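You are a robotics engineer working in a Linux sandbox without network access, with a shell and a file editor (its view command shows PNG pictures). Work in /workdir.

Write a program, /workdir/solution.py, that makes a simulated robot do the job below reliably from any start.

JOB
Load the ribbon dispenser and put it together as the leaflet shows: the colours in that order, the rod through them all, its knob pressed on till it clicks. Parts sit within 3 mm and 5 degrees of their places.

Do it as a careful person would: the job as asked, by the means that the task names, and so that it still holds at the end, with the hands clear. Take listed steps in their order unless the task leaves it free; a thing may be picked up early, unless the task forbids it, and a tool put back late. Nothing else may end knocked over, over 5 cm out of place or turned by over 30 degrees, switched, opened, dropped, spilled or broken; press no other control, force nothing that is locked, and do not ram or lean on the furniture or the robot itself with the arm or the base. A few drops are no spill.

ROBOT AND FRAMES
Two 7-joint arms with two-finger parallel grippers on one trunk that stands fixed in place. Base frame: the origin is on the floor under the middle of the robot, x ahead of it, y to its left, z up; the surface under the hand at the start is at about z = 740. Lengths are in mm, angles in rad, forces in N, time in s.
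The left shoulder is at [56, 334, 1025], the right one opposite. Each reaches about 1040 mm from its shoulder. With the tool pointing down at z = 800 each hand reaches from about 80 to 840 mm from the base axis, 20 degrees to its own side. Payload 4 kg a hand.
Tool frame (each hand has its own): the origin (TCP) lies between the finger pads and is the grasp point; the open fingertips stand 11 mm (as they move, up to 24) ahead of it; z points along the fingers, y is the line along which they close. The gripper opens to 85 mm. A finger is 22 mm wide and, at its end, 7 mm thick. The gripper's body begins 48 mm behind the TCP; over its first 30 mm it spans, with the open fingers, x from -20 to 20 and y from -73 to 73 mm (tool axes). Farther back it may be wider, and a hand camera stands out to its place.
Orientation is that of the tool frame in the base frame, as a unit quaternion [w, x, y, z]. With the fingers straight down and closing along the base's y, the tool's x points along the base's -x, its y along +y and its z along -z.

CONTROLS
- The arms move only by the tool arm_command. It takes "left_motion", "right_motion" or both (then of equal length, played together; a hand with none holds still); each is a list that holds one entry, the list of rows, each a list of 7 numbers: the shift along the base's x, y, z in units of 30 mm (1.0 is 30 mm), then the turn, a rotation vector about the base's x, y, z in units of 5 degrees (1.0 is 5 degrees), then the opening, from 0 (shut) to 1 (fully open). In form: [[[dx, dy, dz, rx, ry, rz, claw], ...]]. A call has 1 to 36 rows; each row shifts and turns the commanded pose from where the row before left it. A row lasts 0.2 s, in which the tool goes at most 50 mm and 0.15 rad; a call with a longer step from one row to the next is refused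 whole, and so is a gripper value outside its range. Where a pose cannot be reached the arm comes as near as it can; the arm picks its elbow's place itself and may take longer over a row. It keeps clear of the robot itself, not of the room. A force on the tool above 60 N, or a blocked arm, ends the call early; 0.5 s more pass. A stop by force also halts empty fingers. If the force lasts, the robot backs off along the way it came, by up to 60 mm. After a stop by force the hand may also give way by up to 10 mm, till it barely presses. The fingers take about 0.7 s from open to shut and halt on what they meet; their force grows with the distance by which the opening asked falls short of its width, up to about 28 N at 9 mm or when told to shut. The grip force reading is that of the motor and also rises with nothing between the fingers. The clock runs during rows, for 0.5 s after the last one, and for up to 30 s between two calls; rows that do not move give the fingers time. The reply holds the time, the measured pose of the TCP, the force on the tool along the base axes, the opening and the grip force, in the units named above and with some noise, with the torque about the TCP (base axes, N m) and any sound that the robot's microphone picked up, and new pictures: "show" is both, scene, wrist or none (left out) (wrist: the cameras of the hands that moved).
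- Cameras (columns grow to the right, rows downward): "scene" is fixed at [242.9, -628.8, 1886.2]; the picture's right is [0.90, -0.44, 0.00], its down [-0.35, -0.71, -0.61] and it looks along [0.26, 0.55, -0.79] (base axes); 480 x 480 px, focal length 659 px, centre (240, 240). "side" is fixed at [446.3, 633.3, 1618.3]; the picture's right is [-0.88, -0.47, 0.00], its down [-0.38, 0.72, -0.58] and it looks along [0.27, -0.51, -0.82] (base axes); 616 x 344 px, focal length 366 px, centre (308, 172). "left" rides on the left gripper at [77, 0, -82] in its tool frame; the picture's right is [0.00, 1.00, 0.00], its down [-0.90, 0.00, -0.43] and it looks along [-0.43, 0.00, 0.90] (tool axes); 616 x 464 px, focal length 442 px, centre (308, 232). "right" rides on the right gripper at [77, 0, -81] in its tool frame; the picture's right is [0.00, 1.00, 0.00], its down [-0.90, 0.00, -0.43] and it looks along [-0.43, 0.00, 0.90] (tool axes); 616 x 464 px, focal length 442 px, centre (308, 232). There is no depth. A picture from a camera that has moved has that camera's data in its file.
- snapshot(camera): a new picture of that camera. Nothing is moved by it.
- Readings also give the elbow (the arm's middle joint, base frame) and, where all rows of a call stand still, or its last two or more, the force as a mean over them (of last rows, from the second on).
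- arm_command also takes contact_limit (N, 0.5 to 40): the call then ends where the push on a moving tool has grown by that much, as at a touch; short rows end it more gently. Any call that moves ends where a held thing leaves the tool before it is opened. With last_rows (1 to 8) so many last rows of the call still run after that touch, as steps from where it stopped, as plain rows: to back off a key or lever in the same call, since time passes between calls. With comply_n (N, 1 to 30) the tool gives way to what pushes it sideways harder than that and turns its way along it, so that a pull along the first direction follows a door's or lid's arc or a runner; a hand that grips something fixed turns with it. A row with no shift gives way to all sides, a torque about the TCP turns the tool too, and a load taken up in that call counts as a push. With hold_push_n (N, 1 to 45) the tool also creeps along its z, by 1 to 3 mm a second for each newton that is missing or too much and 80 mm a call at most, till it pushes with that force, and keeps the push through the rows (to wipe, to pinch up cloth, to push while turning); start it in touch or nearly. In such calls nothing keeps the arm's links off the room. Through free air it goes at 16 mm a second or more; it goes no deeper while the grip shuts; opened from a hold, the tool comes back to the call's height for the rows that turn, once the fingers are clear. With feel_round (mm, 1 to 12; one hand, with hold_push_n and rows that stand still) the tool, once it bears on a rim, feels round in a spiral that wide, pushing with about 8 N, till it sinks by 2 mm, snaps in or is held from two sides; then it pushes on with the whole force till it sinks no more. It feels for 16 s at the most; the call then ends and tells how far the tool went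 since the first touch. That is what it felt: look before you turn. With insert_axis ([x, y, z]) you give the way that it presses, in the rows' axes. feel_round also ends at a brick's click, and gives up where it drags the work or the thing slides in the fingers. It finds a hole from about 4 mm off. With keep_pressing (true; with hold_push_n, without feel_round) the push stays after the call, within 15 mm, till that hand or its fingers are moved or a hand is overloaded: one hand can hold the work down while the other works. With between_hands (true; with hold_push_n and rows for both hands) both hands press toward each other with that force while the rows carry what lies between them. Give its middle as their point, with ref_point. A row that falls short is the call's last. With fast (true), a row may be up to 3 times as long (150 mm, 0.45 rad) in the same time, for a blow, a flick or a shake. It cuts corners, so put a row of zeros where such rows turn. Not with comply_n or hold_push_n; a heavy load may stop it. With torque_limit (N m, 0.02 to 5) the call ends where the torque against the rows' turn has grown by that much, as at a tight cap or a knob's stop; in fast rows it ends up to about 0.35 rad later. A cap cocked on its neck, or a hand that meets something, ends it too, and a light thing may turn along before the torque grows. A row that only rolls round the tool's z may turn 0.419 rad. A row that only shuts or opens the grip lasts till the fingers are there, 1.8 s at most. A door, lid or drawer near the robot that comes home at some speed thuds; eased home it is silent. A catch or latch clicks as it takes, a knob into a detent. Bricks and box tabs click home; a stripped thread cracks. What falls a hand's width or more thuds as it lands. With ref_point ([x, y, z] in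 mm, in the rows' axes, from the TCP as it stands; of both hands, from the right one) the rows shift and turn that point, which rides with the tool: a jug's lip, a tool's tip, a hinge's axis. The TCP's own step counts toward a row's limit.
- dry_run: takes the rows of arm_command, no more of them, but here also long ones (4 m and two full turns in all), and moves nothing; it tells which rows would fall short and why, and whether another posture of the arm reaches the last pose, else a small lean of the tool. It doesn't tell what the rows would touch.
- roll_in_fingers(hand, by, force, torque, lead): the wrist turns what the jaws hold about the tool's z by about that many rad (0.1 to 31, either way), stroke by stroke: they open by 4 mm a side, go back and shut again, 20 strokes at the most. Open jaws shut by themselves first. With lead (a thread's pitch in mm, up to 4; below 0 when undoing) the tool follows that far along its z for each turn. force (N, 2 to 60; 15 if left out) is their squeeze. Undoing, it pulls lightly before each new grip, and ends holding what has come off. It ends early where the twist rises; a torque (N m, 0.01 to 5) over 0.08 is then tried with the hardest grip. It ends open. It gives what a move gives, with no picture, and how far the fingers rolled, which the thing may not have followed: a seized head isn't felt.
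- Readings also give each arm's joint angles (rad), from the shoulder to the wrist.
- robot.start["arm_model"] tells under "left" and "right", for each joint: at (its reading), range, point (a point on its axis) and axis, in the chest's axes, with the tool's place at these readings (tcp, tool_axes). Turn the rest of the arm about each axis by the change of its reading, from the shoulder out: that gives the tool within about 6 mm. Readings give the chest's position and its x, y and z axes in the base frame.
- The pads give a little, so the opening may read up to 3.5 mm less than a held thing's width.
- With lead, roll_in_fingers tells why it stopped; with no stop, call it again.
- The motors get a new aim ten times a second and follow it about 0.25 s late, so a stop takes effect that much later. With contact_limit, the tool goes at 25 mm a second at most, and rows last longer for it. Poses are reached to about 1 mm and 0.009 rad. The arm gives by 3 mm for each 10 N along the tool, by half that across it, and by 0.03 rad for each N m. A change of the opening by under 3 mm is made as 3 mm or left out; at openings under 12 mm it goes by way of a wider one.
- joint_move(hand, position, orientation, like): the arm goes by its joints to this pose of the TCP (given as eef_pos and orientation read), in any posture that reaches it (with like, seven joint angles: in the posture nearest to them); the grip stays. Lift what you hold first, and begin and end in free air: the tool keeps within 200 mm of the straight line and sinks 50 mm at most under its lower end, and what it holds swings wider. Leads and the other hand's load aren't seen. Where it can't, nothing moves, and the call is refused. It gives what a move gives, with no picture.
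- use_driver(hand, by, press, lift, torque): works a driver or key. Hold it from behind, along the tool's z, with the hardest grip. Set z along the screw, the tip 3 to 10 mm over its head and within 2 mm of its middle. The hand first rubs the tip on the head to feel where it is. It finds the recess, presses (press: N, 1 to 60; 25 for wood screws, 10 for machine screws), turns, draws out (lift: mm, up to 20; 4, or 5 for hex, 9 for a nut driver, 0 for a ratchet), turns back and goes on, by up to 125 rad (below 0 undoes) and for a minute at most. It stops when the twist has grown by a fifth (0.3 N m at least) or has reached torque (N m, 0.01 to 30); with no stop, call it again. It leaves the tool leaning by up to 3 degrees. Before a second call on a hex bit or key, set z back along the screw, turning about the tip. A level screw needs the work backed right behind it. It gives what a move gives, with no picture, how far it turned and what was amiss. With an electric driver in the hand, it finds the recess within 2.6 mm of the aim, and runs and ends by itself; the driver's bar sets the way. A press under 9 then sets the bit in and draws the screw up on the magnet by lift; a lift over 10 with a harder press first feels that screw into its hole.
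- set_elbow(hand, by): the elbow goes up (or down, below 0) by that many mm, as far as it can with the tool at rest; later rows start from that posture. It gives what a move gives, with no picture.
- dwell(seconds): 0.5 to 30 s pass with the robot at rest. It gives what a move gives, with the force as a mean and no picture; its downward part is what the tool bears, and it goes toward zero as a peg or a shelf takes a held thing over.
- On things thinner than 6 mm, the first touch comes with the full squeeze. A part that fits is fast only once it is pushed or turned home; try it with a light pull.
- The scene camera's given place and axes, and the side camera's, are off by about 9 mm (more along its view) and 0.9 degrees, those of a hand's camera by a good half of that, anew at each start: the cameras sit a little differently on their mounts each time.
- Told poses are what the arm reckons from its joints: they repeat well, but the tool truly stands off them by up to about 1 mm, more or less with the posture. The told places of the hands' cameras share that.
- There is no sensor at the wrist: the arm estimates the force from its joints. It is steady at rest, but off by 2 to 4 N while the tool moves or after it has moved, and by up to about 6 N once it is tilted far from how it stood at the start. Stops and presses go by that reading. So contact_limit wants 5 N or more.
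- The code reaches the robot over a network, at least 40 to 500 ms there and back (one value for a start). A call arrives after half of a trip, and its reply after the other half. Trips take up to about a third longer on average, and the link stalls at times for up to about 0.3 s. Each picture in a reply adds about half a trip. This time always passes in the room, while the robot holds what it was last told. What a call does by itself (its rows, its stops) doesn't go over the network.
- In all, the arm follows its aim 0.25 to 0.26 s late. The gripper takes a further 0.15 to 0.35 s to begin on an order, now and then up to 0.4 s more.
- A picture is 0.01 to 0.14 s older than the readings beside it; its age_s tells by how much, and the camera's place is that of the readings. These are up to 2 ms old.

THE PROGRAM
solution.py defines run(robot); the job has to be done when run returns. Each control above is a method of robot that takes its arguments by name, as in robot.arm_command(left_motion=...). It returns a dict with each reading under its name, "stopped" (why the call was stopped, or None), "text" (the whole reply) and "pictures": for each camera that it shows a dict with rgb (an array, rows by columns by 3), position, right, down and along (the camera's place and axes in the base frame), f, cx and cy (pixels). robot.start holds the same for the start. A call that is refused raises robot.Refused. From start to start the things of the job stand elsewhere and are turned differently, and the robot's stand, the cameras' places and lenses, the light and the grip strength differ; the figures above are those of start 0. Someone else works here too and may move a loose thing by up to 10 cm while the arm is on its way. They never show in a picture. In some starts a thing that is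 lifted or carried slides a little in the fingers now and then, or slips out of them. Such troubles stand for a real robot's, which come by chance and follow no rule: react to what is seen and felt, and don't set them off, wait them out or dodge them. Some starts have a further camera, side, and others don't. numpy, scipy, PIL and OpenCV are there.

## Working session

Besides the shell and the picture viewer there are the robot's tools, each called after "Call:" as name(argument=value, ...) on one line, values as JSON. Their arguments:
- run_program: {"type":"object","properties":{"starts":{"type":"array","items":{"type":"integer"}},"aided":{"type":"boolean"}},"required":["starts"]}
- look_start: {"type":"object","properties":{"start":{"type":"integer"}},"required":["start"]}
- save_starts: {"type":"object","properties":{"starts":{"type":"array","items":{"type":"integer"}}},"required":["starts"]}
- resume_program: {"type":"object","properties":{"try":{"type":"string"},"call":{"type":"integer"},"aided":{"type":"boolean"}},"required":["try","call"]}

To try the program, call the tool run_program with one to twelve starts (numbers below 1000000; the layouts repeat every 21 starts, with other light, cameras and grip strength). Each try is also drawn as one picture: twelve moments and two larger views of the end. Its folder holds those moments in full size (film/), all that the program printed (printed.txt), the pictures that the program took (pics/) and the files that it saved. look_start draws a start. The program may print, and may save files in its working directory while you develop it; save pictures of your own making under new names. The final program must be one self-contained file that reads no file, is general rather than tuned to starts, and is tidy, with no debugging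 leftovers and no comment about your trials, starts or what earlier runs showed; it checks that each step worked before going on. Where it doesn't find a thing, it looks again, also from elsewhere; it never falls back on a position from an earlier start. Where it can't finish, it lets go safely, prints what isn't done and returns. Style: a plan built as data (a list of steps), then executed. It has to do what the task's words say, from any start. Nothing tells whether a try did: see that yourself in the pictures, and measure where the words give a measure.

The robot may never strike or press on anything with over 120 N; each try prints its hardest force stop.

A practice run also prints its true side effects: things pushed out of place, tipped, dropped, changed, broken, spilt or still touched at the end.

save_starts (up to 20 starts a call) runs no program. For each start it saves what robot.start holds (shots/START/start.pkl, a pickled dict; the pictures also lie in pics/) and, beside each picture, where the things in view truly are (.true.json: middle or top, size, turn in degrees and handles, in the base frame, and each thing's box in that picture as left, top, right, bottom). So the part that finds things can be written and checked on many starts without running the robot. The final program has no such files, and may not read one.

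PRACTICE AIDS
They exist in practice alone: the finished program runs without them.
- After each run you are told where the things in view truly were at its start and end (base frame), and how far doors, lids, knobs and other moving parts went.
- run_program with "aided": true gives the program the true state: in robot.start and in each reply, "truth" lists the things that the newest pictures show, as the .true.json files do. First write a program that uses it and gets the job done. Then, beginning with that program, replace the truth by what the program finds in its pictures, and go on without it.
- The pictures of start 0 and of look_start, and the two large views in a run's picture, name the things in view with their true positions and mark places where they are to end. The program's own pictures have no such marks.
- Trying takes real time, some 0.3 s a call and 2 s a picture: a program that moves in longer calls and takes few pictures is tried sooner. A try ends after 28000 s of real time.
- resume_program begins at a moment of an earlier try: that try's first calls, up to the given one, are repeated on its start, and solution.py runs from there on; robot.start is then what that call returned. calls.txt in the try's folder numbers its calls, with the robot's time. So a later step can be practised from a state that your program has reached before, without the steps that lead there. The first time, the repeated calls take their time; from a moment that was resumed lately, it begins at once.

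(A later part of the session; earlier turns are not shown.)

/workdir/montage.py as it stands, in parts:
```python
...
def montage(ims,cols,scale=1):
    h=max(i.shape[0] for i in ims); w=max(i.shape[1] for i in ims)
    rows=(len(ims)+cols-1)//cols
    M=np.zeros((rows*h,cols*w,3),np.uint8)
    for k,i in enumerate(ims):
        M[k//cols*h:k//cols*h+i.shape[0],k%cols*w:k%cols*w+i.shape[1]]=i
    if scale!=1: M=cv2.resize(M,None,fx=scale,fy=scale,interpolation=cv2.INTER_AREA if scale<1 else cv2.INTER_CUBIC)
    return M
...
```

View /workdir/v/a.png

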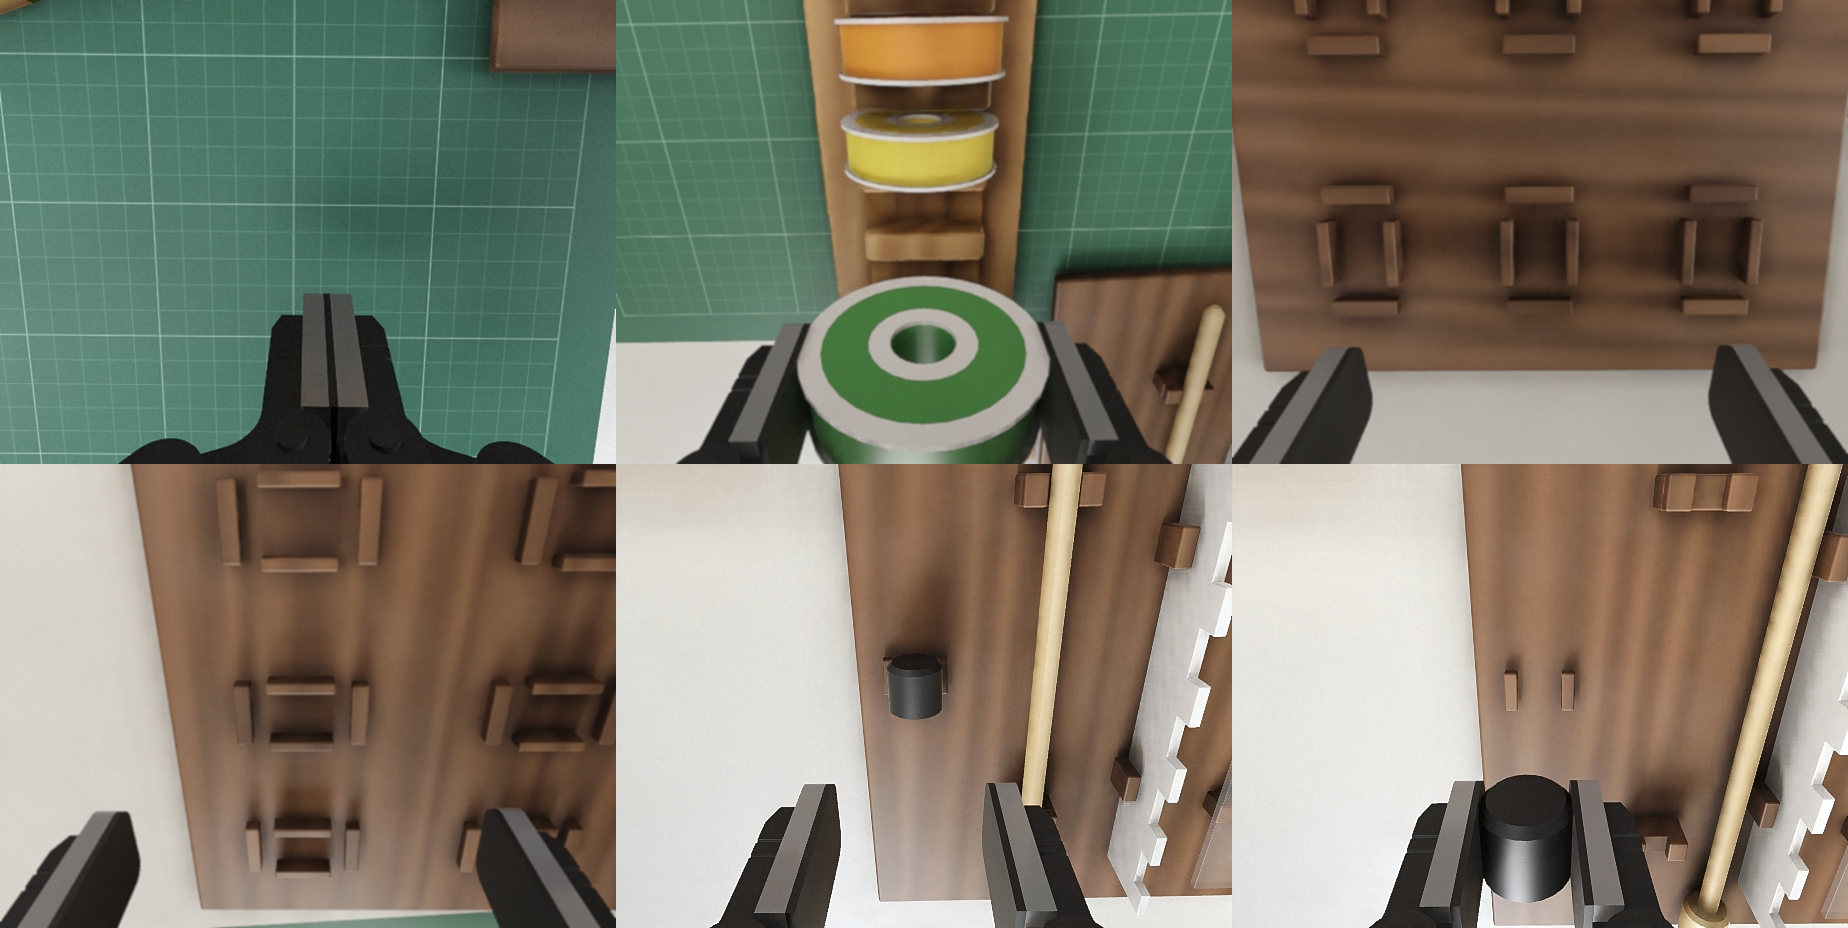

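```bash
cd /workdir; ls; wc -l src/* *.py
```

```text
ba.py
ba004.pkl
ba005.pkl
dev.py
ex1.py
ex2.py
ex3.py
ex4.py
lib0.py
lib1.py
m1.py
m2.py
m3.py
models_dev.py
montage.py
mounts.pkl
pics
runs
shots
solution.py
src
start0
tab.py
v
   63 src/a_geom.py
   71 src/b_shape.py
  163 src/c_vision.py
   58 ba.py
   27 dev.py
   34 ex1.py
   43 ex2.py
   52 ex3.py
   65 ex4.py
   31 lib0.py
   55 lib1.py
   12 m1.py
    5 m2.py
   27 m3.py
   41 models_dev.py
   12 montage.py
  120 solution.py
   16 tab.py
  895 total
```

```bash
cd /workdir; cat src/a_geom.py src/b_shape.py src/c_vision.py
```

```text
"""Load the ribbon dispenser and put it together as its leaflet shows.

Every part is found by fitting its edges to the hand cameras' pictures.  The job is a
list of steps (see make_plan); each one is done, checked by eye and, if need be, repeated.
Lengths are in mm, angles in degrees unless said otherwise, poses are 4 x 4 matrices.
"""
from dataclasses import dataclass, field

import cv2
import numpy as np
from scipy.spatial.transform import Rotation

# ---------------------------------------------------------------- poses

X, Y, Z = np.eye(3)


def shift(*offset):
    pose = np.eye(4)
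    pose[:3, 3] = np.ravel(offset)
    return pose


def turn(axis, degrees):
    pose = np.eye(4)
    pose[:3, :3] = Rotation.from_rotvec(np.radians(degrees) * np.asarray(axis, float)).as_matrix()
    return pose


def nudge(six):
    """The pose of a shift (mm) and a rotation vector (rad)."""
    pose = shift(six[:3])
    pose[:3, :3] = Rotation.from_rotvec(six[3:]).as_matrix()
    return pose


def inv(pose):
    return np.linalg.inv(pose)


def place(pose, points):
    return np.asarray(points, float) @ pose[:3, :3].T + pose[:3, 3]


def unit(vectors):
    return vectors / np.maximum(np.linalg.norm(vectors, axis=-1, keepdims=True), 1e-9)


def heading(pose):
    """How far the pose's y axis is turned about the vertical."""
    return np.degrees(np.arctan2(-pose[0, 1], pose[1, 1]))


def flat(x, y, z, yaw):
    return shift(x, y, z) @ turn(Z, yaw)


def offset(pose, goal):
    """Shift and rotation vector (degrees) of a pose, in the axes of its goal."""
    between = inv(goal) @ pose
    return between[:3, 3], np.degrees(Rotation.from_matrix(between[:3, :3]).as_rotvec())


# ---------------------------------------------------------------- the parts' shapes
# A part's x points to the dispenser's back, its y to the left, its z up.

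class Shape:
    """The edges that a camera sees of a thing, and the convex solids that hide what is behind."""

    def __init__(self, spacing=2.5):
        self.spacing = spacing
        self.points, self.tangents, self.lighter = (np.zeros((0, 3)) for _ in range(3))
        self.tubes, self.solids = [], []

    def add(self, points, tangents, lighter):
        self.points = np.vstack([self.points, points])
        self.tangents = np.vstack([self.tangents, np.broadcast_to(tangents, points.shape)])
        self.lighter = np.vstack([self.lighter, np.broadcast_to(lighter, points.shape)])

    def spaced(self, a, b):
        a, b = np.array(a, float), np.array(b, float)
        count = max(2, int(np.linalg.norm(b - a) / self.spacing + 0.37))
        return a + (np.arange(count)[:, None] + 0.5) / count * (b - a), unit(b - a)

    def line(self, *corners, lighter=(0, 0, 0)):
        """Straight edges from corner to corner; lighter points to their lighter side, if known."""
        for a, b in zip(corners, corners[1:]):
            self.add(*self.spaced(a, b), lighter)

    def ring(self, centre, axis, radius, outward=0, lighter=(0, 0, 0)):
        spokes = self.spokes(axis, 4 * max(4, int(1.6 * radius / self.spacing + 0.37)))
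        self.add(centre + radius * spokes, np.cross(axis, spokes), outward * spokes + lighter)

    def tube(self, a, b, radius, outward=0):
        """A cylinder's two contour lines."""
        self.tubes.append((*self.spaced(a, b), radius, outward))

    @staticmethod
    def spokes(axis, count):
        angles = (np.arange(count)[:, None] + 0.5) * 2 * np.pi / count
        return np.cos(angles) * X + np.sin(angles) * np.cross(axis, X)

    def block(self, a, b):
        self.solids.append((np.vstack([np.eye(3), -np.eye(3)]), np.r_[np.maximum(a, b), -np.minimum(a, b)]))

    def drum(self, a, b, radius):
        a, b = np.array(a, float), np.array(b, float)
        axis = unit(b - a)
        spokes = self.spokes(axis, 24)
        self.solids.append((np.vstack([spokes, axis, -axis]), np.r_[spokes @ a + 0.99 * radius, axis @ b, -axis @ a]))

    def outline(self, eye):
        """Edge points, their directions and their lighter sides, as seen from the eye."""
        parts = [(self.points, self.tangents, self.lighter)]
        for centres, axis, radius, outward in self.tubes:
            to_eye = eye - centres[0]
            to_eye -= axis * (to_eye @ axis)
            sine = min(radius / np.linalg.norm(to_eye), 1)
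            for side in (1, -1):
                spoke = sine * unit(to_eye) + side * np.sqrt(1 - sine ** 2) * np.cross(axis, unit(to_eye))
                parts.append((centres + radius * spoke, 0 * centres + axis, 0 * centres + outward * spoke))
        return [np.vstack(column) for column in zip(*parts)]

    def hides(self, points, eye):
        hidden = np.zeros(len(points), bool)
        for normals, limits in self.solids:
            rate = (eye - points) @ normals.T + 1e-9
            crossing = (limits - 0.2 - points @ normals.T) / rate
            enters = np.where(rate < 0, crossing, 0).max(1, initial=0)
            leaves = np.where(rate > 0, crossing, 1).min(1, initial=1)
            hidden |= enters < leaves
        return hidden


# ---------------------------------------------------------------- seeing

MOUNT = shift(77, 0, -81.3) @ turn(Y, -25.5) @ turn(Z, 90)
MOUNT_SLACK = np.array([6, 6, 6, 0.012, 0.012, 0.012])
ARM_SLACK = np.array([0.5, 0.5, 0.5, 0.0015, 0.0015, 0.0015])


def slack(mm, degrees):
    """How far a pose may be off, along and about its own axes."""
    return np.r_[np.broadcast_to(mm, 3), np.radians(np.broadcast_to(degrees, 3))]


@dataclass(eq=False)
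class Body:
    """A shape at a pose; with a slack, a fit may move it."""
    shape: Shape
    pose: np.ndarray
    slack: np.ndarray = None
    seen: int = 0           # edge points that the last fit expected in view
    match: float = 0.0      # the share of them that it found
    spread: np.ndarray = None


class View:
    """A hand camera's picture with the pose that it was taken from."""

    def __init__(self, picture, opening, mount_error):
        told = shift(picture["position"])
        axes = np.array([picture["right"], picture["down"], picture["along"]]).T
        told[:3, :3] = Rotation.from_matrix(axes).as_matrix()
        self.tool = told @ inv(MOUNT)
        self.opening = opening
        self.mount_error = mount_error
        self.arm_error = np.zeros(6)
        self.f = picture["f"]
        self.centre = np.array([picture["cx"], picture["cy"]]) - 0.5
        self.rgb = np.asarray(picture["rgb"], np.float32)
        self.soft = cv2.GaussianBlur(self.rgb, (0, 0), 0.7)

    @property
    def camera(self):
        return self.tool @ MOUNT @ nudge(self.mount_error + self.arm_error)

    @property
    def fingers(self):
        return Body(finger_shape(round(self.opening)), self.camera @ inv(MOUNT @ nudge(self.mount_error)))

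    def pixels(self, points):
        local = place(inv(self.camera), points)
        return local[..., :2] / np.maximum(local[..., 2:], 1) * self.f + self.centre

    def on_level(self, pixels, z):
        """The points at height z that these pixels show."""
        pixels = np.asarray(pixels, float)
        camera = self.camera
        rays = np.concatenate([(pixels - self.centre) / self.f, np.ones_like(pixels[..., :1])], -1) @ camera[:3, :3].T
        return camera[:3, 3] + rays * (z - camera[2, 3]) / np.minimum(rays[..., 2:], -1e-3)

    def shows(self, points, bodies):
        """Which points lie in the picture with none of the bodies in front of them."""
        pixels = self.pixels(points)
        clear = np.all((pixels > 3) & (pixels < np.array(self.rgb.shape[1::-1]) - 4), axis=1)
        for body in bodies:
            back = inv(body.pose)
            clear[clear] = ~body.shape.hides(place(back, points[clear]), place(back, self.camera[:3, 3]))
        return clear


def sample(image, pixels):
    pixels = np.asarray(pixels, np.float32)
    return cv2.remap(image, pixels[..., 0], pixels[..., 1], cv2.INTER_LINEAR, borderMode=cv2.BORDER_REPLICATE)


class Trace:
    """A body's visible edge points in one view, each with the picture's edges across it."""

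    def __init__(self, view, body, screens, reach):
        points, tangents, lighter = body.shape.outline(place(inv(body.pose), view.camera[:3, 3]))
        self.index = np.flatnonzero(view.shows(place(body.pose, points), screens))
        self.points = points[self.index]
        if not len(self.index):
            return
        self.start = view.pixels(place(body.pose, self.points))
        along = unit(view.pixels(place(body.pose, self.points + 0.1 * tangents[self.index])) - self.start)
        self.across = along[:, ::-1] * [1, -1]
        side = view.pixels(place(body.pose, self.points + 0.1 * lighter[self.index])) - self.start
        side = np.sum(unit(side) * self.across, 1)
        steps = np.arange(-reach - 2, reach + 3)
        line = self.start[:, None] + steps[:, None] * self.across[:, None]
        profile = sum(sample(view.soft, line + k * along[:, None]) for k in (-1.3, 0, 1.3)) / 3
        slope = (profile[:, 2:] - profile[:, :-2]) / 2
        size = np.linalg.norm(slope, axis=2)
        size[np.sign(slope.sum(2)) * side[:, None] < -0.3] = 0
        before, here, after = size[:, :-2], size[:, 1:-1], size[:, 2:]
        peak = (here > before) & (here >= after) & (here > 3.5)
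        self.at = steps[2:-2] + np.where(peak, (after - before) / np.maximum(4 * here - 2 * before - 2 * after, 1e-6), 0)
        self.strength = np.where(peak, np.sqrt(np.minimum(here, 40) / 40), 0)

    def pull(self, view, pose, width):
        """Each point's distance from its likeliest edge, its weight and the distance's gradient."""
        local = place(inv(view.camera) @ pose, self.points)
        pixels = local[:, :2] / local[:, 2:] * view.f + view.centre
        gaps = np.sum((pixels - self.start) * self.across, 1)[:, None] - self.at
        best = np.argmax(self.strength / (1 + (gaps / width) ** 2), 1)[:, None]
        gap = np.take_along_axis(gaps, best, 1)[:, 0]
        weight = np.take_along_axis(self.strength, best, 1)[:, 0] / (1 + (gap / width) ** 2) ** 2
        gradient = np.c_[self.across, -np.sum(self.across * local[:, :2], 1) / local[:, 2]] * view.f / local[:, 2:]
        return gap, weight, local, gradient


def fit(views, bodies, reach=10, calibrate=False):
    """Move the bodies that have a slack till their edges lie on those in the pictures.

    The others only hide things.  With calibrate, the views (all of one camera) are moved
    too, and the open fingers help to tell where the camera sits on its hand.
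    """
    free = [body for body in bodies if body.slack is not None]
    guesses = [body.pose for body in free]
    slacks = [body.slack for body in free] + ([ARM_SLACK] * len(views) + [MOUNT_SLACK]) * calibrate
    state = np.zeros((len(slacks), 6))
    if calibrate:
        state[len(free):] = [view.arm_error for view in views] + [views[0].mount_error]
    stiffness = 1 / np.concatenate(slacks) ** 2
    stages = [(reach, reach * 0.7), (reach, reach * 0.35), (5, 1.6), (3, 0.8)]
    for stage_reach, width in stages[2 * (reach <= 3):]:
        traces = []
        for v, view in enumerate(views):
            screens = bodies + [view.fingers]
            traces += [(v, b, Trace(view, body, screens, stage_reach)) for b, body in enumerate(free)]
            if calibrate:
                traces.append((v, None, Trace(view, view.fingers, [], 2 * stage_reach)))
        traces = [entry for entry in traces if len(entry[2].points)]
        for _ in range(5):
            normal, pull = np.diag(stiffness), stiffness * state.ravel()
            tally = np.zeros((len(free), 2))
            for v, b, trace in traces:
                view = views[v]
                pose = view.fingers.pose if b is None else free[b].pose
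                gap, weight, local, gradient = trace.pull(view, pose, width)
                by_camera = -np.c_[gradient, np.cross(local, gradient)]
                blocks = {len(slacks) - 1: by_camera} if calibrate else {}
                if b is not None:
                    own = gradient @ (inv(view.camera) @ pose)[:3, :3]
                    blocks[b] = np.c_[own, np.cross(trace.points, own)]
                    tally[b] += len(gap), np.sum((abs(gap) < 1.1) & (weight > 0))
                    if calibrate:
                        blocks[len(free) + v] = by_camera
                rows = np.hstack(list(blocks.values()))
                at = np.concatenate([6 * k + np.arange(6) for k in blocks])
                weighted = rows.T * weight / width ** 2
                normal[np.ix_(at, at)] += weighted @ rows
                pull[at] += weighted @ gap
            state -= np.linalg.solve(normal, pull).reshape(-1, 6)
            for body, guess, six in zip(free, guesses, state):
                body.pose = guess @ nudge(six)
            if calibrate:
                for view, six in zip(views, state[len(free):]):
                    view.arm_error, view.mount_error = six.copy(), state[-1].copy()
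    spreads = np.sqrt(np.diag(np.linalg.inv(normal))).reshape(-1, 6)
    for body, (seen, found), spread in zip(free, tally, spreads):
        body.seen, body.match, body.spread = int(seen), found / max(seen, 1), spread
```

```bash
cd /workdir; cat models_dev.py dev.py m3.py lib1.py ex4.py
```

```text
SIGNS = (1, -1)
def frame_shape(p):
    s = Shape()
    D,L,B,H,Wi,g0,g1,gd=p['D'],p['L'],p['B'],p['H'],p['Wi'],p['g0'],p['g1'],p['gd']
    s.block((-D,-L,0),(D,L,B))
    for e in SIGNS:
        s.block((-g0,e*Wi,0),(g0,e*L,H)); s.block((-D,e*gd,0),(D,e*L,H))
        s.line((-D,e*L,H),(D,e*L,H)); s.line((-g0,e*Wi,H),(g0,e*Wi,H)); s.line((-D,e*L,p['z0']),(D,e*L,p['z0']))
        s.ring((0,e*L,p['hz']),Y,p['hr'],outward=1); s.ring((0,e*Wi,p['hz']),Y,p['hr'],outward=1)
        s.tube((0,e*p['py'],H+.5),(0,e*p['py'],H+5),p['pr']); s.ring((0,e*p['py'],H),Z,p['pr'],outward=1); s.drum((0,e*p['py'],H),(0,e*p['py'],H+6),p['pr'])
        s.ring((0,e*p['py'],p['pt']),Z,p['ptr'])
        s.line((e*D,-Wi,B),(e*D,Wi,B)); s.line((e*D,-L,p['z0']),(e*D,L,p['z0']))
        for f in SIGNS:
            s.block((f*g1,e*Wi,0),(f*D,e*L,H))
            s.line((f*D,e*L,0),(f*D,e*L,H),(f*D,e*Wi,H),(f*D,e*Wi,B)); s.line((f*D,e*Wi,H),(f*g1,e*Wi,H))
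            s.line((f*g0,e*gd,H),(f*g0,e*Wi,H),(f*g0,e*Wi,B),lighter=-f*X)
            s.line((f*g1,e*gd,H),(f*g1,e*Wi,H),(f*g1,e*Wi,B),lighter=f*X)
            s.line((f*g0,e*gd,H),(f*g1,e*gd,H),lighter=e*Y)
    for k in range(-3,4):
        y=k*p['pitch']; a,t,h=p['dl'],p['dt'],p['dh']
        s.block((-a,max(y-t,-Wi),0),(a,min(y+t,Wi),h))
        for e in SIGNS:
            if abs(y+e*t)<Wi: s.line((-a+2,y+e*t,h),(a-2,y+e*t,h),lighter=-e*Y)
            if abs(k)<3: s.line((e*a,y-t+2,h),(e*a,y+t-2,h))
    return s
PF=dict(D=46,L=114,B=11,H=77,Wi=102,g0=34.5,g1=39.5,gd=108,hz=44,hr=5.5,py=108,pr=3,pt=85,ptr=1.9,pitch=33,dl=26,dt=7,dh=29,z0=0)
PG=dict(tip=11,y0=42.6,y1=43.9,y2=50,w=11,back=-26.5,w2=11)
def finger_dev(opening,p):
    s=Shape(1.2); d=(opening-85)/2
    z=np.interp(opening,[0,9,25,38,51,68,85],[13.3,13,11.8,10.3,8.2,4.6,0])
    y0,y1,y2,w,tip,back=p['y0']+d,p['y1']+d,p['y2']+d,p['w'],p['tip']+z,p['back']+z
    for e in SIGNS:
        s.block((-w-.5,e*(y0-.7),-60),(w+.5,e*(y2+.7),tip+.7)); s.block((-13,e*y2,-60),(13,e*(y2+8),tip-5)); s.block((-18,e*y2,-60),(18,e*(y2+40),tip-32))
        s.line((w,e*y1,tip-2),(w,e*y1,back+1),lighter=e*Y)
        s.line((w,e*y2,tip-9),(w,e*y2,back+1),lighter=-e*Y)
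        s.line((w,e*(y1+.5),back),(w,e*(y2-.5),back),lighter=Z)
        s.line((w-3,e*y0,tip),(-w+3,e*y0,tip),lighter=Z)
        s.line((-p['w2'],e*y0,tip-4),(-p['w2'],e*y0,tip-24),lighter=-X)
        s.line((w,e*y0,tip-.5),(w,e*y2,tip-.5))
    return s
def finger_shape(opening): return finger_dev(opening,PG)
import pickle,sys,json
import numpy as np
np.set_printoptions(suppress=True,linewidth=200,precision=2)
for f in ('src/a_geom.py','src/b_shape.py','models_dev.py','src/c_vision.py'): exec(open('/workdir/'+f).read())
from montage import montage
def draw(view,bodies,k=2,fingers=False,crop=None):
    im=cv2.resize(view.rgb[...,::-1].astype('uint8'),None,fx=k,fy=k,interpolation=cv2.INTER_CUBIC)
    for b in bodies+[view.fingers]*fingers:
        own=fingers and b not in bodies
        t=Trace(view,b,[] if own else bodies+[view.fingers],3)
        if not len(t.points): continue
        gap,w,_,_=t.pull(view,b.pose,0.8)
        for p,g,ww in zip(t.start,gap,w):
            cv2.circle(im,tuple((((p+.5)*k-.5)*16).astype(int).tolist()),16,(255,255,0) if abs(g)<1.1 and ww>0 else (255,0,255),-1,cv2.LINE_AA,4)
    if crop: im=im[int(crop[1]*k):int(crop[3]*k),int(crop[0]*k):int(crop[2]*k)]
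    return im
def show(pose): return np.r_[pose[:3,3],np.degrees(Rotation.from_matrix(pose[:3,:3]).as_rotvec())]
def shape_step(items,build,P,keys,width=0.8,reach=3,damp=0.3):
    """items: (view, body, screens); one Gauss-Newton step on the shape's numbers"""
    alt=[build({**P,k:P[k]+1e-3}) for k in keys]; A=np.eye(len(keys))*damp; b=np.zeros(len(keys))
    for view,body,screens in items:
        t=Trace(view,body,screens,reach)
        if not len(t.points): continue
        gap,w,local,g=t.pull(view,body.pose,width); own=g@(inv(view.camera)@body.pose)[:3,:3]; eye=place(inv(body.pose),view.camera[:3,3])
        J=np.array([((a.outline(eye)[0][t.index]-t.points)*own).sum(1)/1e-3 for a in alt]).T
        A+=J.T*w@J; b+=J.T*w@gap
    for k,d in zip(keys,np.linalg.solve(A,b)): P[k]=round(float(P[k]-d),3)
from dev import *
import dev,time
S=pickle.load(open('runs/005_start2/shots.pkl','rb'))
S4=pickle.load(open('runs/004_start8/shots.pkl','rb'))
real=dev.finger_shape
def nof(o):
    s=real(o); s.points=s.points[:0]; s.tangents=s.tangents[:0]; s.lighter=s.lighter[:0]; return s
dev.finger_shape=nof
PF.update(pitch=34,hz=40,pt=84,dh=28.5)
sets=[]
for SS,rng,m0,F in ((S,range(5,17),[-2,-3.5,4,0,.008,-.007],flat(450,-1,740,0)),(S,range(17,29),[5.7,5.8,-4.5,.007,.01,.01],flat(450,-1,740,0)),(S4,range(21,31),[3.9,-.3,.9,0,-.009,.007],flat(636,54,740,3))):
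    V=[View(SS[i][2],85,np.array(m0)) for i in rng]
    B=Body(frame_shape(PF),F,slack([5,5,.1],[.03,.03,2])); sets.append((V,B,F))
for it in range(6):
    for V,B,F in sets:
        B.shape=frame_shape(PF); B.pose=flat(B.pose[0,3],B.pose[1,3],740,heading(B.pose)); fit(V,[B],10 if it<2 else 3,True)
    shape_step([(v,B,[B,v.fingers]) for V,B,F in sets for v in V],frame_shape,PF,list(PF),width=1.5 if it<3 else .8,reach=5)
print(PF)
for V,B,F in sets:
    print(show(B.pose),B.seen,B.match,V[0].mount_error[:3],np.degrees(V[0].mount_error[3:]),'arm',np.std([v.arm_error for v in V],0)*[1,1,1,57,57,57])
dev.finger_shape=real
PG.update(tip=10,w=10,y2=48.8,y1=43.5)
for it in range(12):
    shape_step([(v,v.fingers,[]) for V,B,F in sets for v in V],lambda p:finger_dev(85,p),PG,[k for k in PG if k!='y0'],width=4 if it<6 else 1,reach=12,damp=3)
print(PG)
pickle.dump([V[0].mount_error for V,B,F in sets],open('mounts.pkl','wb'))
cv2.imwrite('v/a.png',montage([draw(sets[k][0][i],[],2.5,True,(0,300,616,464)) for k,i in ((0,4),(1,4),(2,4))],1))
import numpy as np, pickle
from scipy.spatial.transform import Rotation as Rot
DOWN=np.diag([-1.,1.,-1.])
def rz(a): return Rot.from_rotvec([0,0,np.radians(a)]).as_matrix()
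def ry(a): return Rot.from_rotvec([0,np.radians(a),0]).as_matrix()
def rx(a): return Rot.from_rotvec([np.radians(a),0,0]).as_matrix()
def tool(yaw,pitch=0,roll=0): return rz(yaw)@ry(pitch)@rx(roll)@DOWN
def yaw_of(R): return np.degrees(np.arctan2(-R[0,1],R[1,1]))%360
CAMP=np.array([77,0,-82.]); CAMA=np.array([-0.43,0,0.903])
SH={'left':np.array([60,330,1025.]),'right':np.array([60,-330,1025.])}
def reach(h,p,R): return np.linalg.norm(np.array(p)-R[:,2]*310-SH[h])
def planar(h,p,yaw):
    d=np.array(p)+[0,0,310]-SH[h]; az=np.arctan2(d[1],d[0]); L=np.linalg.norm(d); a,b=420.8,314.4
    j4=np.pi-np.arccos((a*a+b*b-L*L)/(2*a*b)); j2=np.arccos(d[2]/L)-np.arccos((a*a+L*L-b*b)/(2*a*L))
    s=-1 if h=='left' else 1
    return [float(v) for v in (s*az,j2,0,j4,0,np.pi-j2-j4,s*(np.radians(yaw)-np.pi-az))]
class Arm:
    def __init__(s,robot): s.r=robot; s.last=robot.start; s.grip={'left':1.,'right':1.}; s.shots=[]; s.aim={}; s.truth={}; s.note(robot.start)
    def note(s,r):
        for t in r.get('truth',[]):
            if t['name']!='ribbon reel': s.truth[t['name']]=t
    def pose(s,h):
        q=s.last[h+'_orientation']
        return np.array(s.last[h+'_eef_pos'],float),Rot.from_quat([q[1],q[2],q[3],q[0]]).as_matrix()
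    def log(s,h,tag,p,R):
        p1,R1=s.pose(h)
        print(h[0],tag,np.round(p,1),'err',np.round(p1-p,1),np.round(np.degrees(Rot.from_matrix(R1@R.T).as_rotvec()),2),'F',s.last[h+'_wrist_force'],'o',s.last[h+'_opening'],s.last[h+'_grasp_force'],'J',np.round(s.last[h+'_joint angles'],1),s.last['stopped'] or '','t',s.last['clock'],'r%d'%reach(h,p,R),[ (k,v) for k,v in s.last.items() if 'sound' in k or 'heard' in k] or '')
    def home(s,h,p,yaw=180):
        R=tool(yaw); q=Rot.from_matrix(R).as_quat()
        s.last=s.r.joint_move(hand=h,position=[float(v) for v in p],orientation=[q[3],q[0],q[1],q[2]],like=planar(h,p,yaw)); s.aim[h]=(np.array(p,float),R); s.log(h,'home',p,R)
    def go(s,h,p=None,R=None,g=None,step=45,show='none',hold=0,**k):
        p0,R0=s.aim[h]
        p=p0 if p is None else np.array(p,float); R=R0 if R is None else R
        if g is not None: s.grip[h]=g/85
        y0,y1=yaw_of(R0),yaw_of(R); T0=rz(-y0)@R0; w=Rot.from_matrix(rz(-y1)@R@T0.T).as_rotvec(); d=p-p0
        n=int(max(1,np.ceil(np.linalg.norm(d)/step),np.ceil((np.linalg.norm(w)+np.radians(abs(y1-y0)))/0.14)))
        Rs=[rz(y0+(y1-y0)*i/n)@Rot.from_rotvec(w*i/n).as_matrix()@T0 for i in range(n+1)]
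        rows=[[float(v) for v in (*(d/n/30),*(np.degrees(Rot.from_matrix(Rs[i+1]@Rs[i].T).as_rotvec())/5),s.grip[h])] for i in range(n)]+[[0]*6+[s.grip[h]]]*hold
        for i in range(0,len(rows),36):
            s.last=s.r.arm_command(**{h+'_motion':[rows[i:i+36]]},show=show,**k)
            if s.last['stopped']: break
        p1,R1=s.pose(h)
        ok=not s.last['stopped'] and np.linalg.norm(p1-p)<4 and Rot.from_matrix(R1@R.T).magnitude()<0.03
        s.aim[h]=(p,R) if ok else (p1,R1)
        s.log(h,'go',p,R)
        return s.last
    def snap(s,h,name=''):
        r=s.r.snapshot(camera=h); s.note(r)
        s.shots.append((name,h,r['pictures'][h],{k:v for k,v in s.last.items() if k!='pictures'},r.get('truth')))
        return r
    def look(s,h,target,dist,R,name=''):
        p=np.array(target)-R@CAMA*dist-R@CAMP
        if reach(h,p,R)>730: print('skip',name,reach(h,p,R)); return
        s.go(h,p,R); return s.snap(h,name)
    def save(s): pickle.dump(s.shots,open('shots.pkl','wb'))
def run(robot):
    a=Arm(robot); a.log=lambda *x:None
    try: work(a)
    finally: a.save()
def work(a):
    state={}
    def look(tag,h='left'):
        r=a.snap(h,tag); msg=[]
        for t in r['truth']:
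            n=t['name']; c=np.array(t['centre'])
            old=state.setdefault(n,[])
            if not any(np.abs(c-o).max()<1.5 for o in old): msg.append('%s %s y%d t%d'%(n,c.astype(int),t['yaw'],t['tilt'])); old.append(c)
        print(tag,'tcp',a.pose(h)[0],'o',a.last[h+'_opening'],a.last['stopped'] or '','|','; '.join(msg), [l for l in a.last['text'].split('\n') if not l.startswith(('left','right','chest','clock'))] or '')
        return r['truth']
    for t in a.r.start['truth']: state.setdefault(t['name'],[]).append(np.array(t['centre']))
    def go(*x,**k):
        r=a.go(*x,**k)
        extra=[l for l in r['text'].split('\n') if not l.startswith(('left','right','chest','clock'))]
        if r['stopped'] or extra: print('   !!',r['stopped'],extra)
    def lean(h,p,yaw,kind):
        for l in range(0,35,2):
            R=tool(yaw,l) if kind=='pitch' else tool(yaw,0,-l if yaw<180 else l)
            if reach(h,np.array(p)+[0,0,40],R)<715: break
        return R
    a.home('right',[450,-350,1020]); a.home('left',[450,330,1020])
    def get(n): t=a.truth[n]; return np.array(t['centre']),t['yaw']+90
    go('right',[600,-250,1050],tool(180,25)); look('survey','right')
    go('left',[600,330,1050],tool(180,25)); look('survey')
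    G,gy=get('notched guide')
    a.look('right',G+[0,0,0],330,tool(180+gy,25),'board'); a.look('right',G+[-60,0,0],220,tool(180+gy,15),'board')
    go('right',[450,-350,1020],tool(180))
    F,fy=get('dispenser frame')
    go('left',F+[0,0,150],tool(180+fy,20),g=24); look('overframe')
    F,fy=get('dispenser frame')
    go('left',F+[0,0,60],tool(180+fy,15)); look('nearframe')
    F,fy=get('dispenser frame')
    go('left',F+[0,0,60],tool(180+fy,15))
    go('left',[F[0],F[1],778],step=10,contact_limit=8); go('left',g=0)
    go('left',[F[0],F[1],815],step=15)
    W=np.array([G[0]-200,20,813]); go('left',W,tool(180,15),step=25); look('carried')
    go('left',[W[0],W[1],776],step=6,contact_limit=6); go('left',g=24); go('left',[W[0],W[1],900]); go('left',g=85)
    for yaw,til in ((180,20),(90,0),(270,0)): a.look('left',W-[0,0,35],260,tool(yaw,til),'cal')
    for k,(u,v) in enumerate(((17,0),(-75,-65),(17,-65),(-75,65),(17,65),(-75,0))):
        K,ky=get('reel rack'); P=K+rz(ky)@[u,v,25]
        R=lean('left',P+[0,0,70],270+ky,'roll'); go('left',P+[0,0,110],R,g=68); T=look('over%d'%k)
        K,ky=get('reel rack'); P=K+rz(ky)@[u,v,25]
        c=[np.array(t['centre']) for t in T if t['name']=='ribbon reel']
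        if not c: continue
        P=min(c,key=lambda c:np.linalg.norm(c-P))
        R=lean('left',P,270+ky,'roll'); S=P-R[:,2]*12
        go('left',S+[0,0,45],R); go('left',S,step=10,contact_limit=8); go('left',g=0); go('left',S+[0,0,85],step=20)
        F,fy=get('dispenser frame'); Q=F+rz(fy)@[0,85-34*k,0]; Q[2]=780
        R2=rz(fy-ky)@R; S=Q-R2[:,2]*12
        go('left',S+[0,0,85],R2); look('held%d'%k)
        go('left',S+[0,0,45]); go('left',S+[0,0,4],step=5,contact_limit=6); go('left',g=68); go('left',S+[0,0,100])
    look('reels')
    K,ky=get('reel rack'); go('left',g=85)
    a.look('left',K+[0,0,0],330,tool(180+ky,25),'rack'); a.look('left',K+rz(ky)@[-75,0,0],170,tool(180+ky,15),'rack'); a.look('left',K+rz(ky)@[-75,0,0],170,tool(270+ky,0),'rack')
    go('left',[450,330,1020],tool(180))
    for n,off,g,z,yaw,kind in (('reel rod',-120,36,9,90,'roll'),('end knob',0,36,14,270,'roll'),('notched guide',0,20,30,90,'roll'),('dispenser lid',0,40,20,180,'pitch')):
        P,_=get(n); P=P+[0,off,0]; R=lean('right',P,yaw,kind) if 'guide' not in n else tool(yaw)
        go('right',P+[0,0,100],R,g=g); look('over '+n,'right')
        P,_=get(n); P=P+[0,off,0]; S=P-R[:,2]*z
        go('right',S+[0,0,40]); go('right',S,step=10,contact_limit=8); go('right',g=0); go('right',S+[0,0,70],step=20); look('up '+n,'right')
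        go('right',S+[-150,60,90]); look('held '+n,'right'); go('right',S+[0,0,50]); look('back '+n,'right'); go('right',S+[0,0,1],step=6,contact_limit=6); go('right',g=g); go('right',S+[0,0,90])
```

```bash
cd /workdir; cat montage.py; python -c "
import pickle
for r in ('003_start13','006_start1'):
    S=pickle.load(open('runs/%s/shots.pkl'%r,'rb')); print([(i,s[0],s[1][0]) for i,s in enumerate(S)])
print(S[0][4][:3])
"; ls runs; cat shots/0/*.true.json | head -c 1500
```

```text
import sys,cv2,numpy as np
def montage(ims,cols,scale=1):
    h=max(i.shape[0] for i in ims); w=max(i.shape[1] for i in ims)
    rows=(len(ims)+cols-1)//cols
    M=np.zeros((rows*h,cols*w,3),np.uint8)
    for k,i in enumerate(ims):
        M[k//cols*h:k//cols*h+i.shape[0],k%cols*w:k%cols*w+i.shape[1]]=i
    if scale!=1: M=cv2.resize(M,None,fx=scale,fy=scale,interpolation=cv2.INTER_AREA if scale<1 else cv2.INTER_CUBIC)
    return M
if __name__=='__main__':
    out=sys.argv[1]; cols=int(sys.argv[2]); sc=float(sys.argv[3])
    cv2.imwrite(out,montage([cv2.imread(f) for f in sys.argv[4:]],cols,sc))
[(0, 'leaf', 'l'), (1, 'leaf', 'l'), (2, 'leaf', 'l'), (3, 'leaf', 'l'), (4, 'leaf', 'l'), (5, 'leaf', 'l'), (6, 'leaf', 'l'), (7, 'frame', 'l'), (8, 'frame', 'l'), (9, 'frame', 'l'), (10, 'frame', 'l'), (11, 'frame', 'l'), (12, 'rack', 'l'), (13, 'rack', 'l'), (14, 'rack', 'l'), (15, 'board', 'r'), (16, 'board', 'r'), (17, 'board', 'r'), (18, 'board', 'r'), (19, 'board', 'r'), (20, 'board', 'r')]
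[(0, 'survey', 'r'), (1, 'survey', 'l'), (2, 'board', 'r'), (3, 'board', 'r'), (4, 'overframe', 'l'), (5, 'nearframe', 'l'), (6, 'carried', 'l'), (7, 'cal', 'l'), (8, 'cal', 'l'), (9, 'cal', 'l'), (10, 'over0', 'l'), (11, 'held0', 'l'), (12, 'over1', 'l'), (13, 'held1', 'l'), (14, 'over2', 'l'), (15, 'held2', 'l'), (16, 'over3', 'l'), (17, 'held3', 'l'), (18, 'over4', 'l'), (19, 'held4', 'l'), (20, 'over5', 'l'), (21, 'held5', 'l'), (22, 'reels', 'l'), (23, 'rack', 'l'), (24, 'rack', 'l'), (25, 'rack', 'l'), (26, 'over reel rod', 'r'), (27, 'up reel rod', 'r'), (28, 'held reel rod', 'r'), (29, 'back reel rod', 'r'), (30, 'over end knob', 'r'), (31, 'up end knob', 'r'), (32, 'held end knob', 'r'), (33, 'back end knob', 'r'), (34, 'over notched guide', 'r'), (35, 'up notched guide', 'r'), (36, 'held notched guide', 'r'), (37, 'back notched guide', 'r'), (38, 'over dispenser lid', 'r'), (39, 'up dispenser lid', 'r'), (40, 'held dispenser lid', 'r'), (41, 'back dispenser lid', 'r')]
[{'name': 'dispenser frame', 'centre': [695.0, -12.0, 782.0], 'size': [228.0, 92.0, 85.0], 'yaw': -124.0, 'tilt': 0, 'foot_top_z': [740.0, 825.0]}, {'name': 'ribbon reel', 'centre': [717.0, 301.0, 777.0], 'size': [57.0, 57.0, 18.0], 'yaw': 170.0, 'tilt': 90, 'foot_top_z': [748.0, 805.0]}, {'name': 'ribbon reel', 'centre': [615.0, 253.0, 777.0], 'size': [57.0, 57.0, 18.0], 'yaw': 170.0, 'tilt': 90, 'foot_top_z': [748.0, 805.0]}]
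002_start1
003_start13
004_start8
005_start2
006_start1
006_start3
006_start4
006_start5
006_start6
006_start7cat: 'shots/0/*.true.json': No such file or directory
```

View /workdir/start0/pics/000_scene.png

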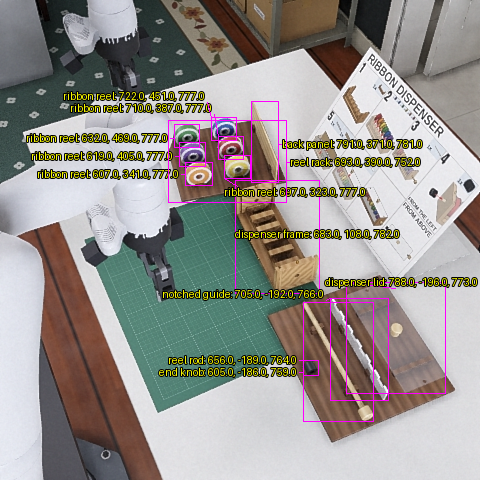

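```bash
cd /workdir; cat > sv.py <<'E'
import sys,pickle,cv2
from montage import montage
# sv.py run cols scale idx...
S=pickle.load(open('runs/%s/shots.pkl'%sys.argv[1],'rb'))
cv2.imwrite('v/a.png',montage([S[int(i)][2]['rgb'][...,::-1] for i in sys.argv[4:]],int(sys.argv[2]),float(sys.argv[3])))
E
python sv.py 003_start13 3 0.9 0 12 13 15 16 17; ls shots/0 shots/0/pics
```

```text
shots/0:
pics
start.pkl

shots/0/pics:
000_left.json
000_left.png
000_left.true.json
000_right.json
000_right.png
000_right.true.json
000_scene.json
000_scene.png
000_scene.true.json
000_side.json
000_side.png
000_side.true.json
```

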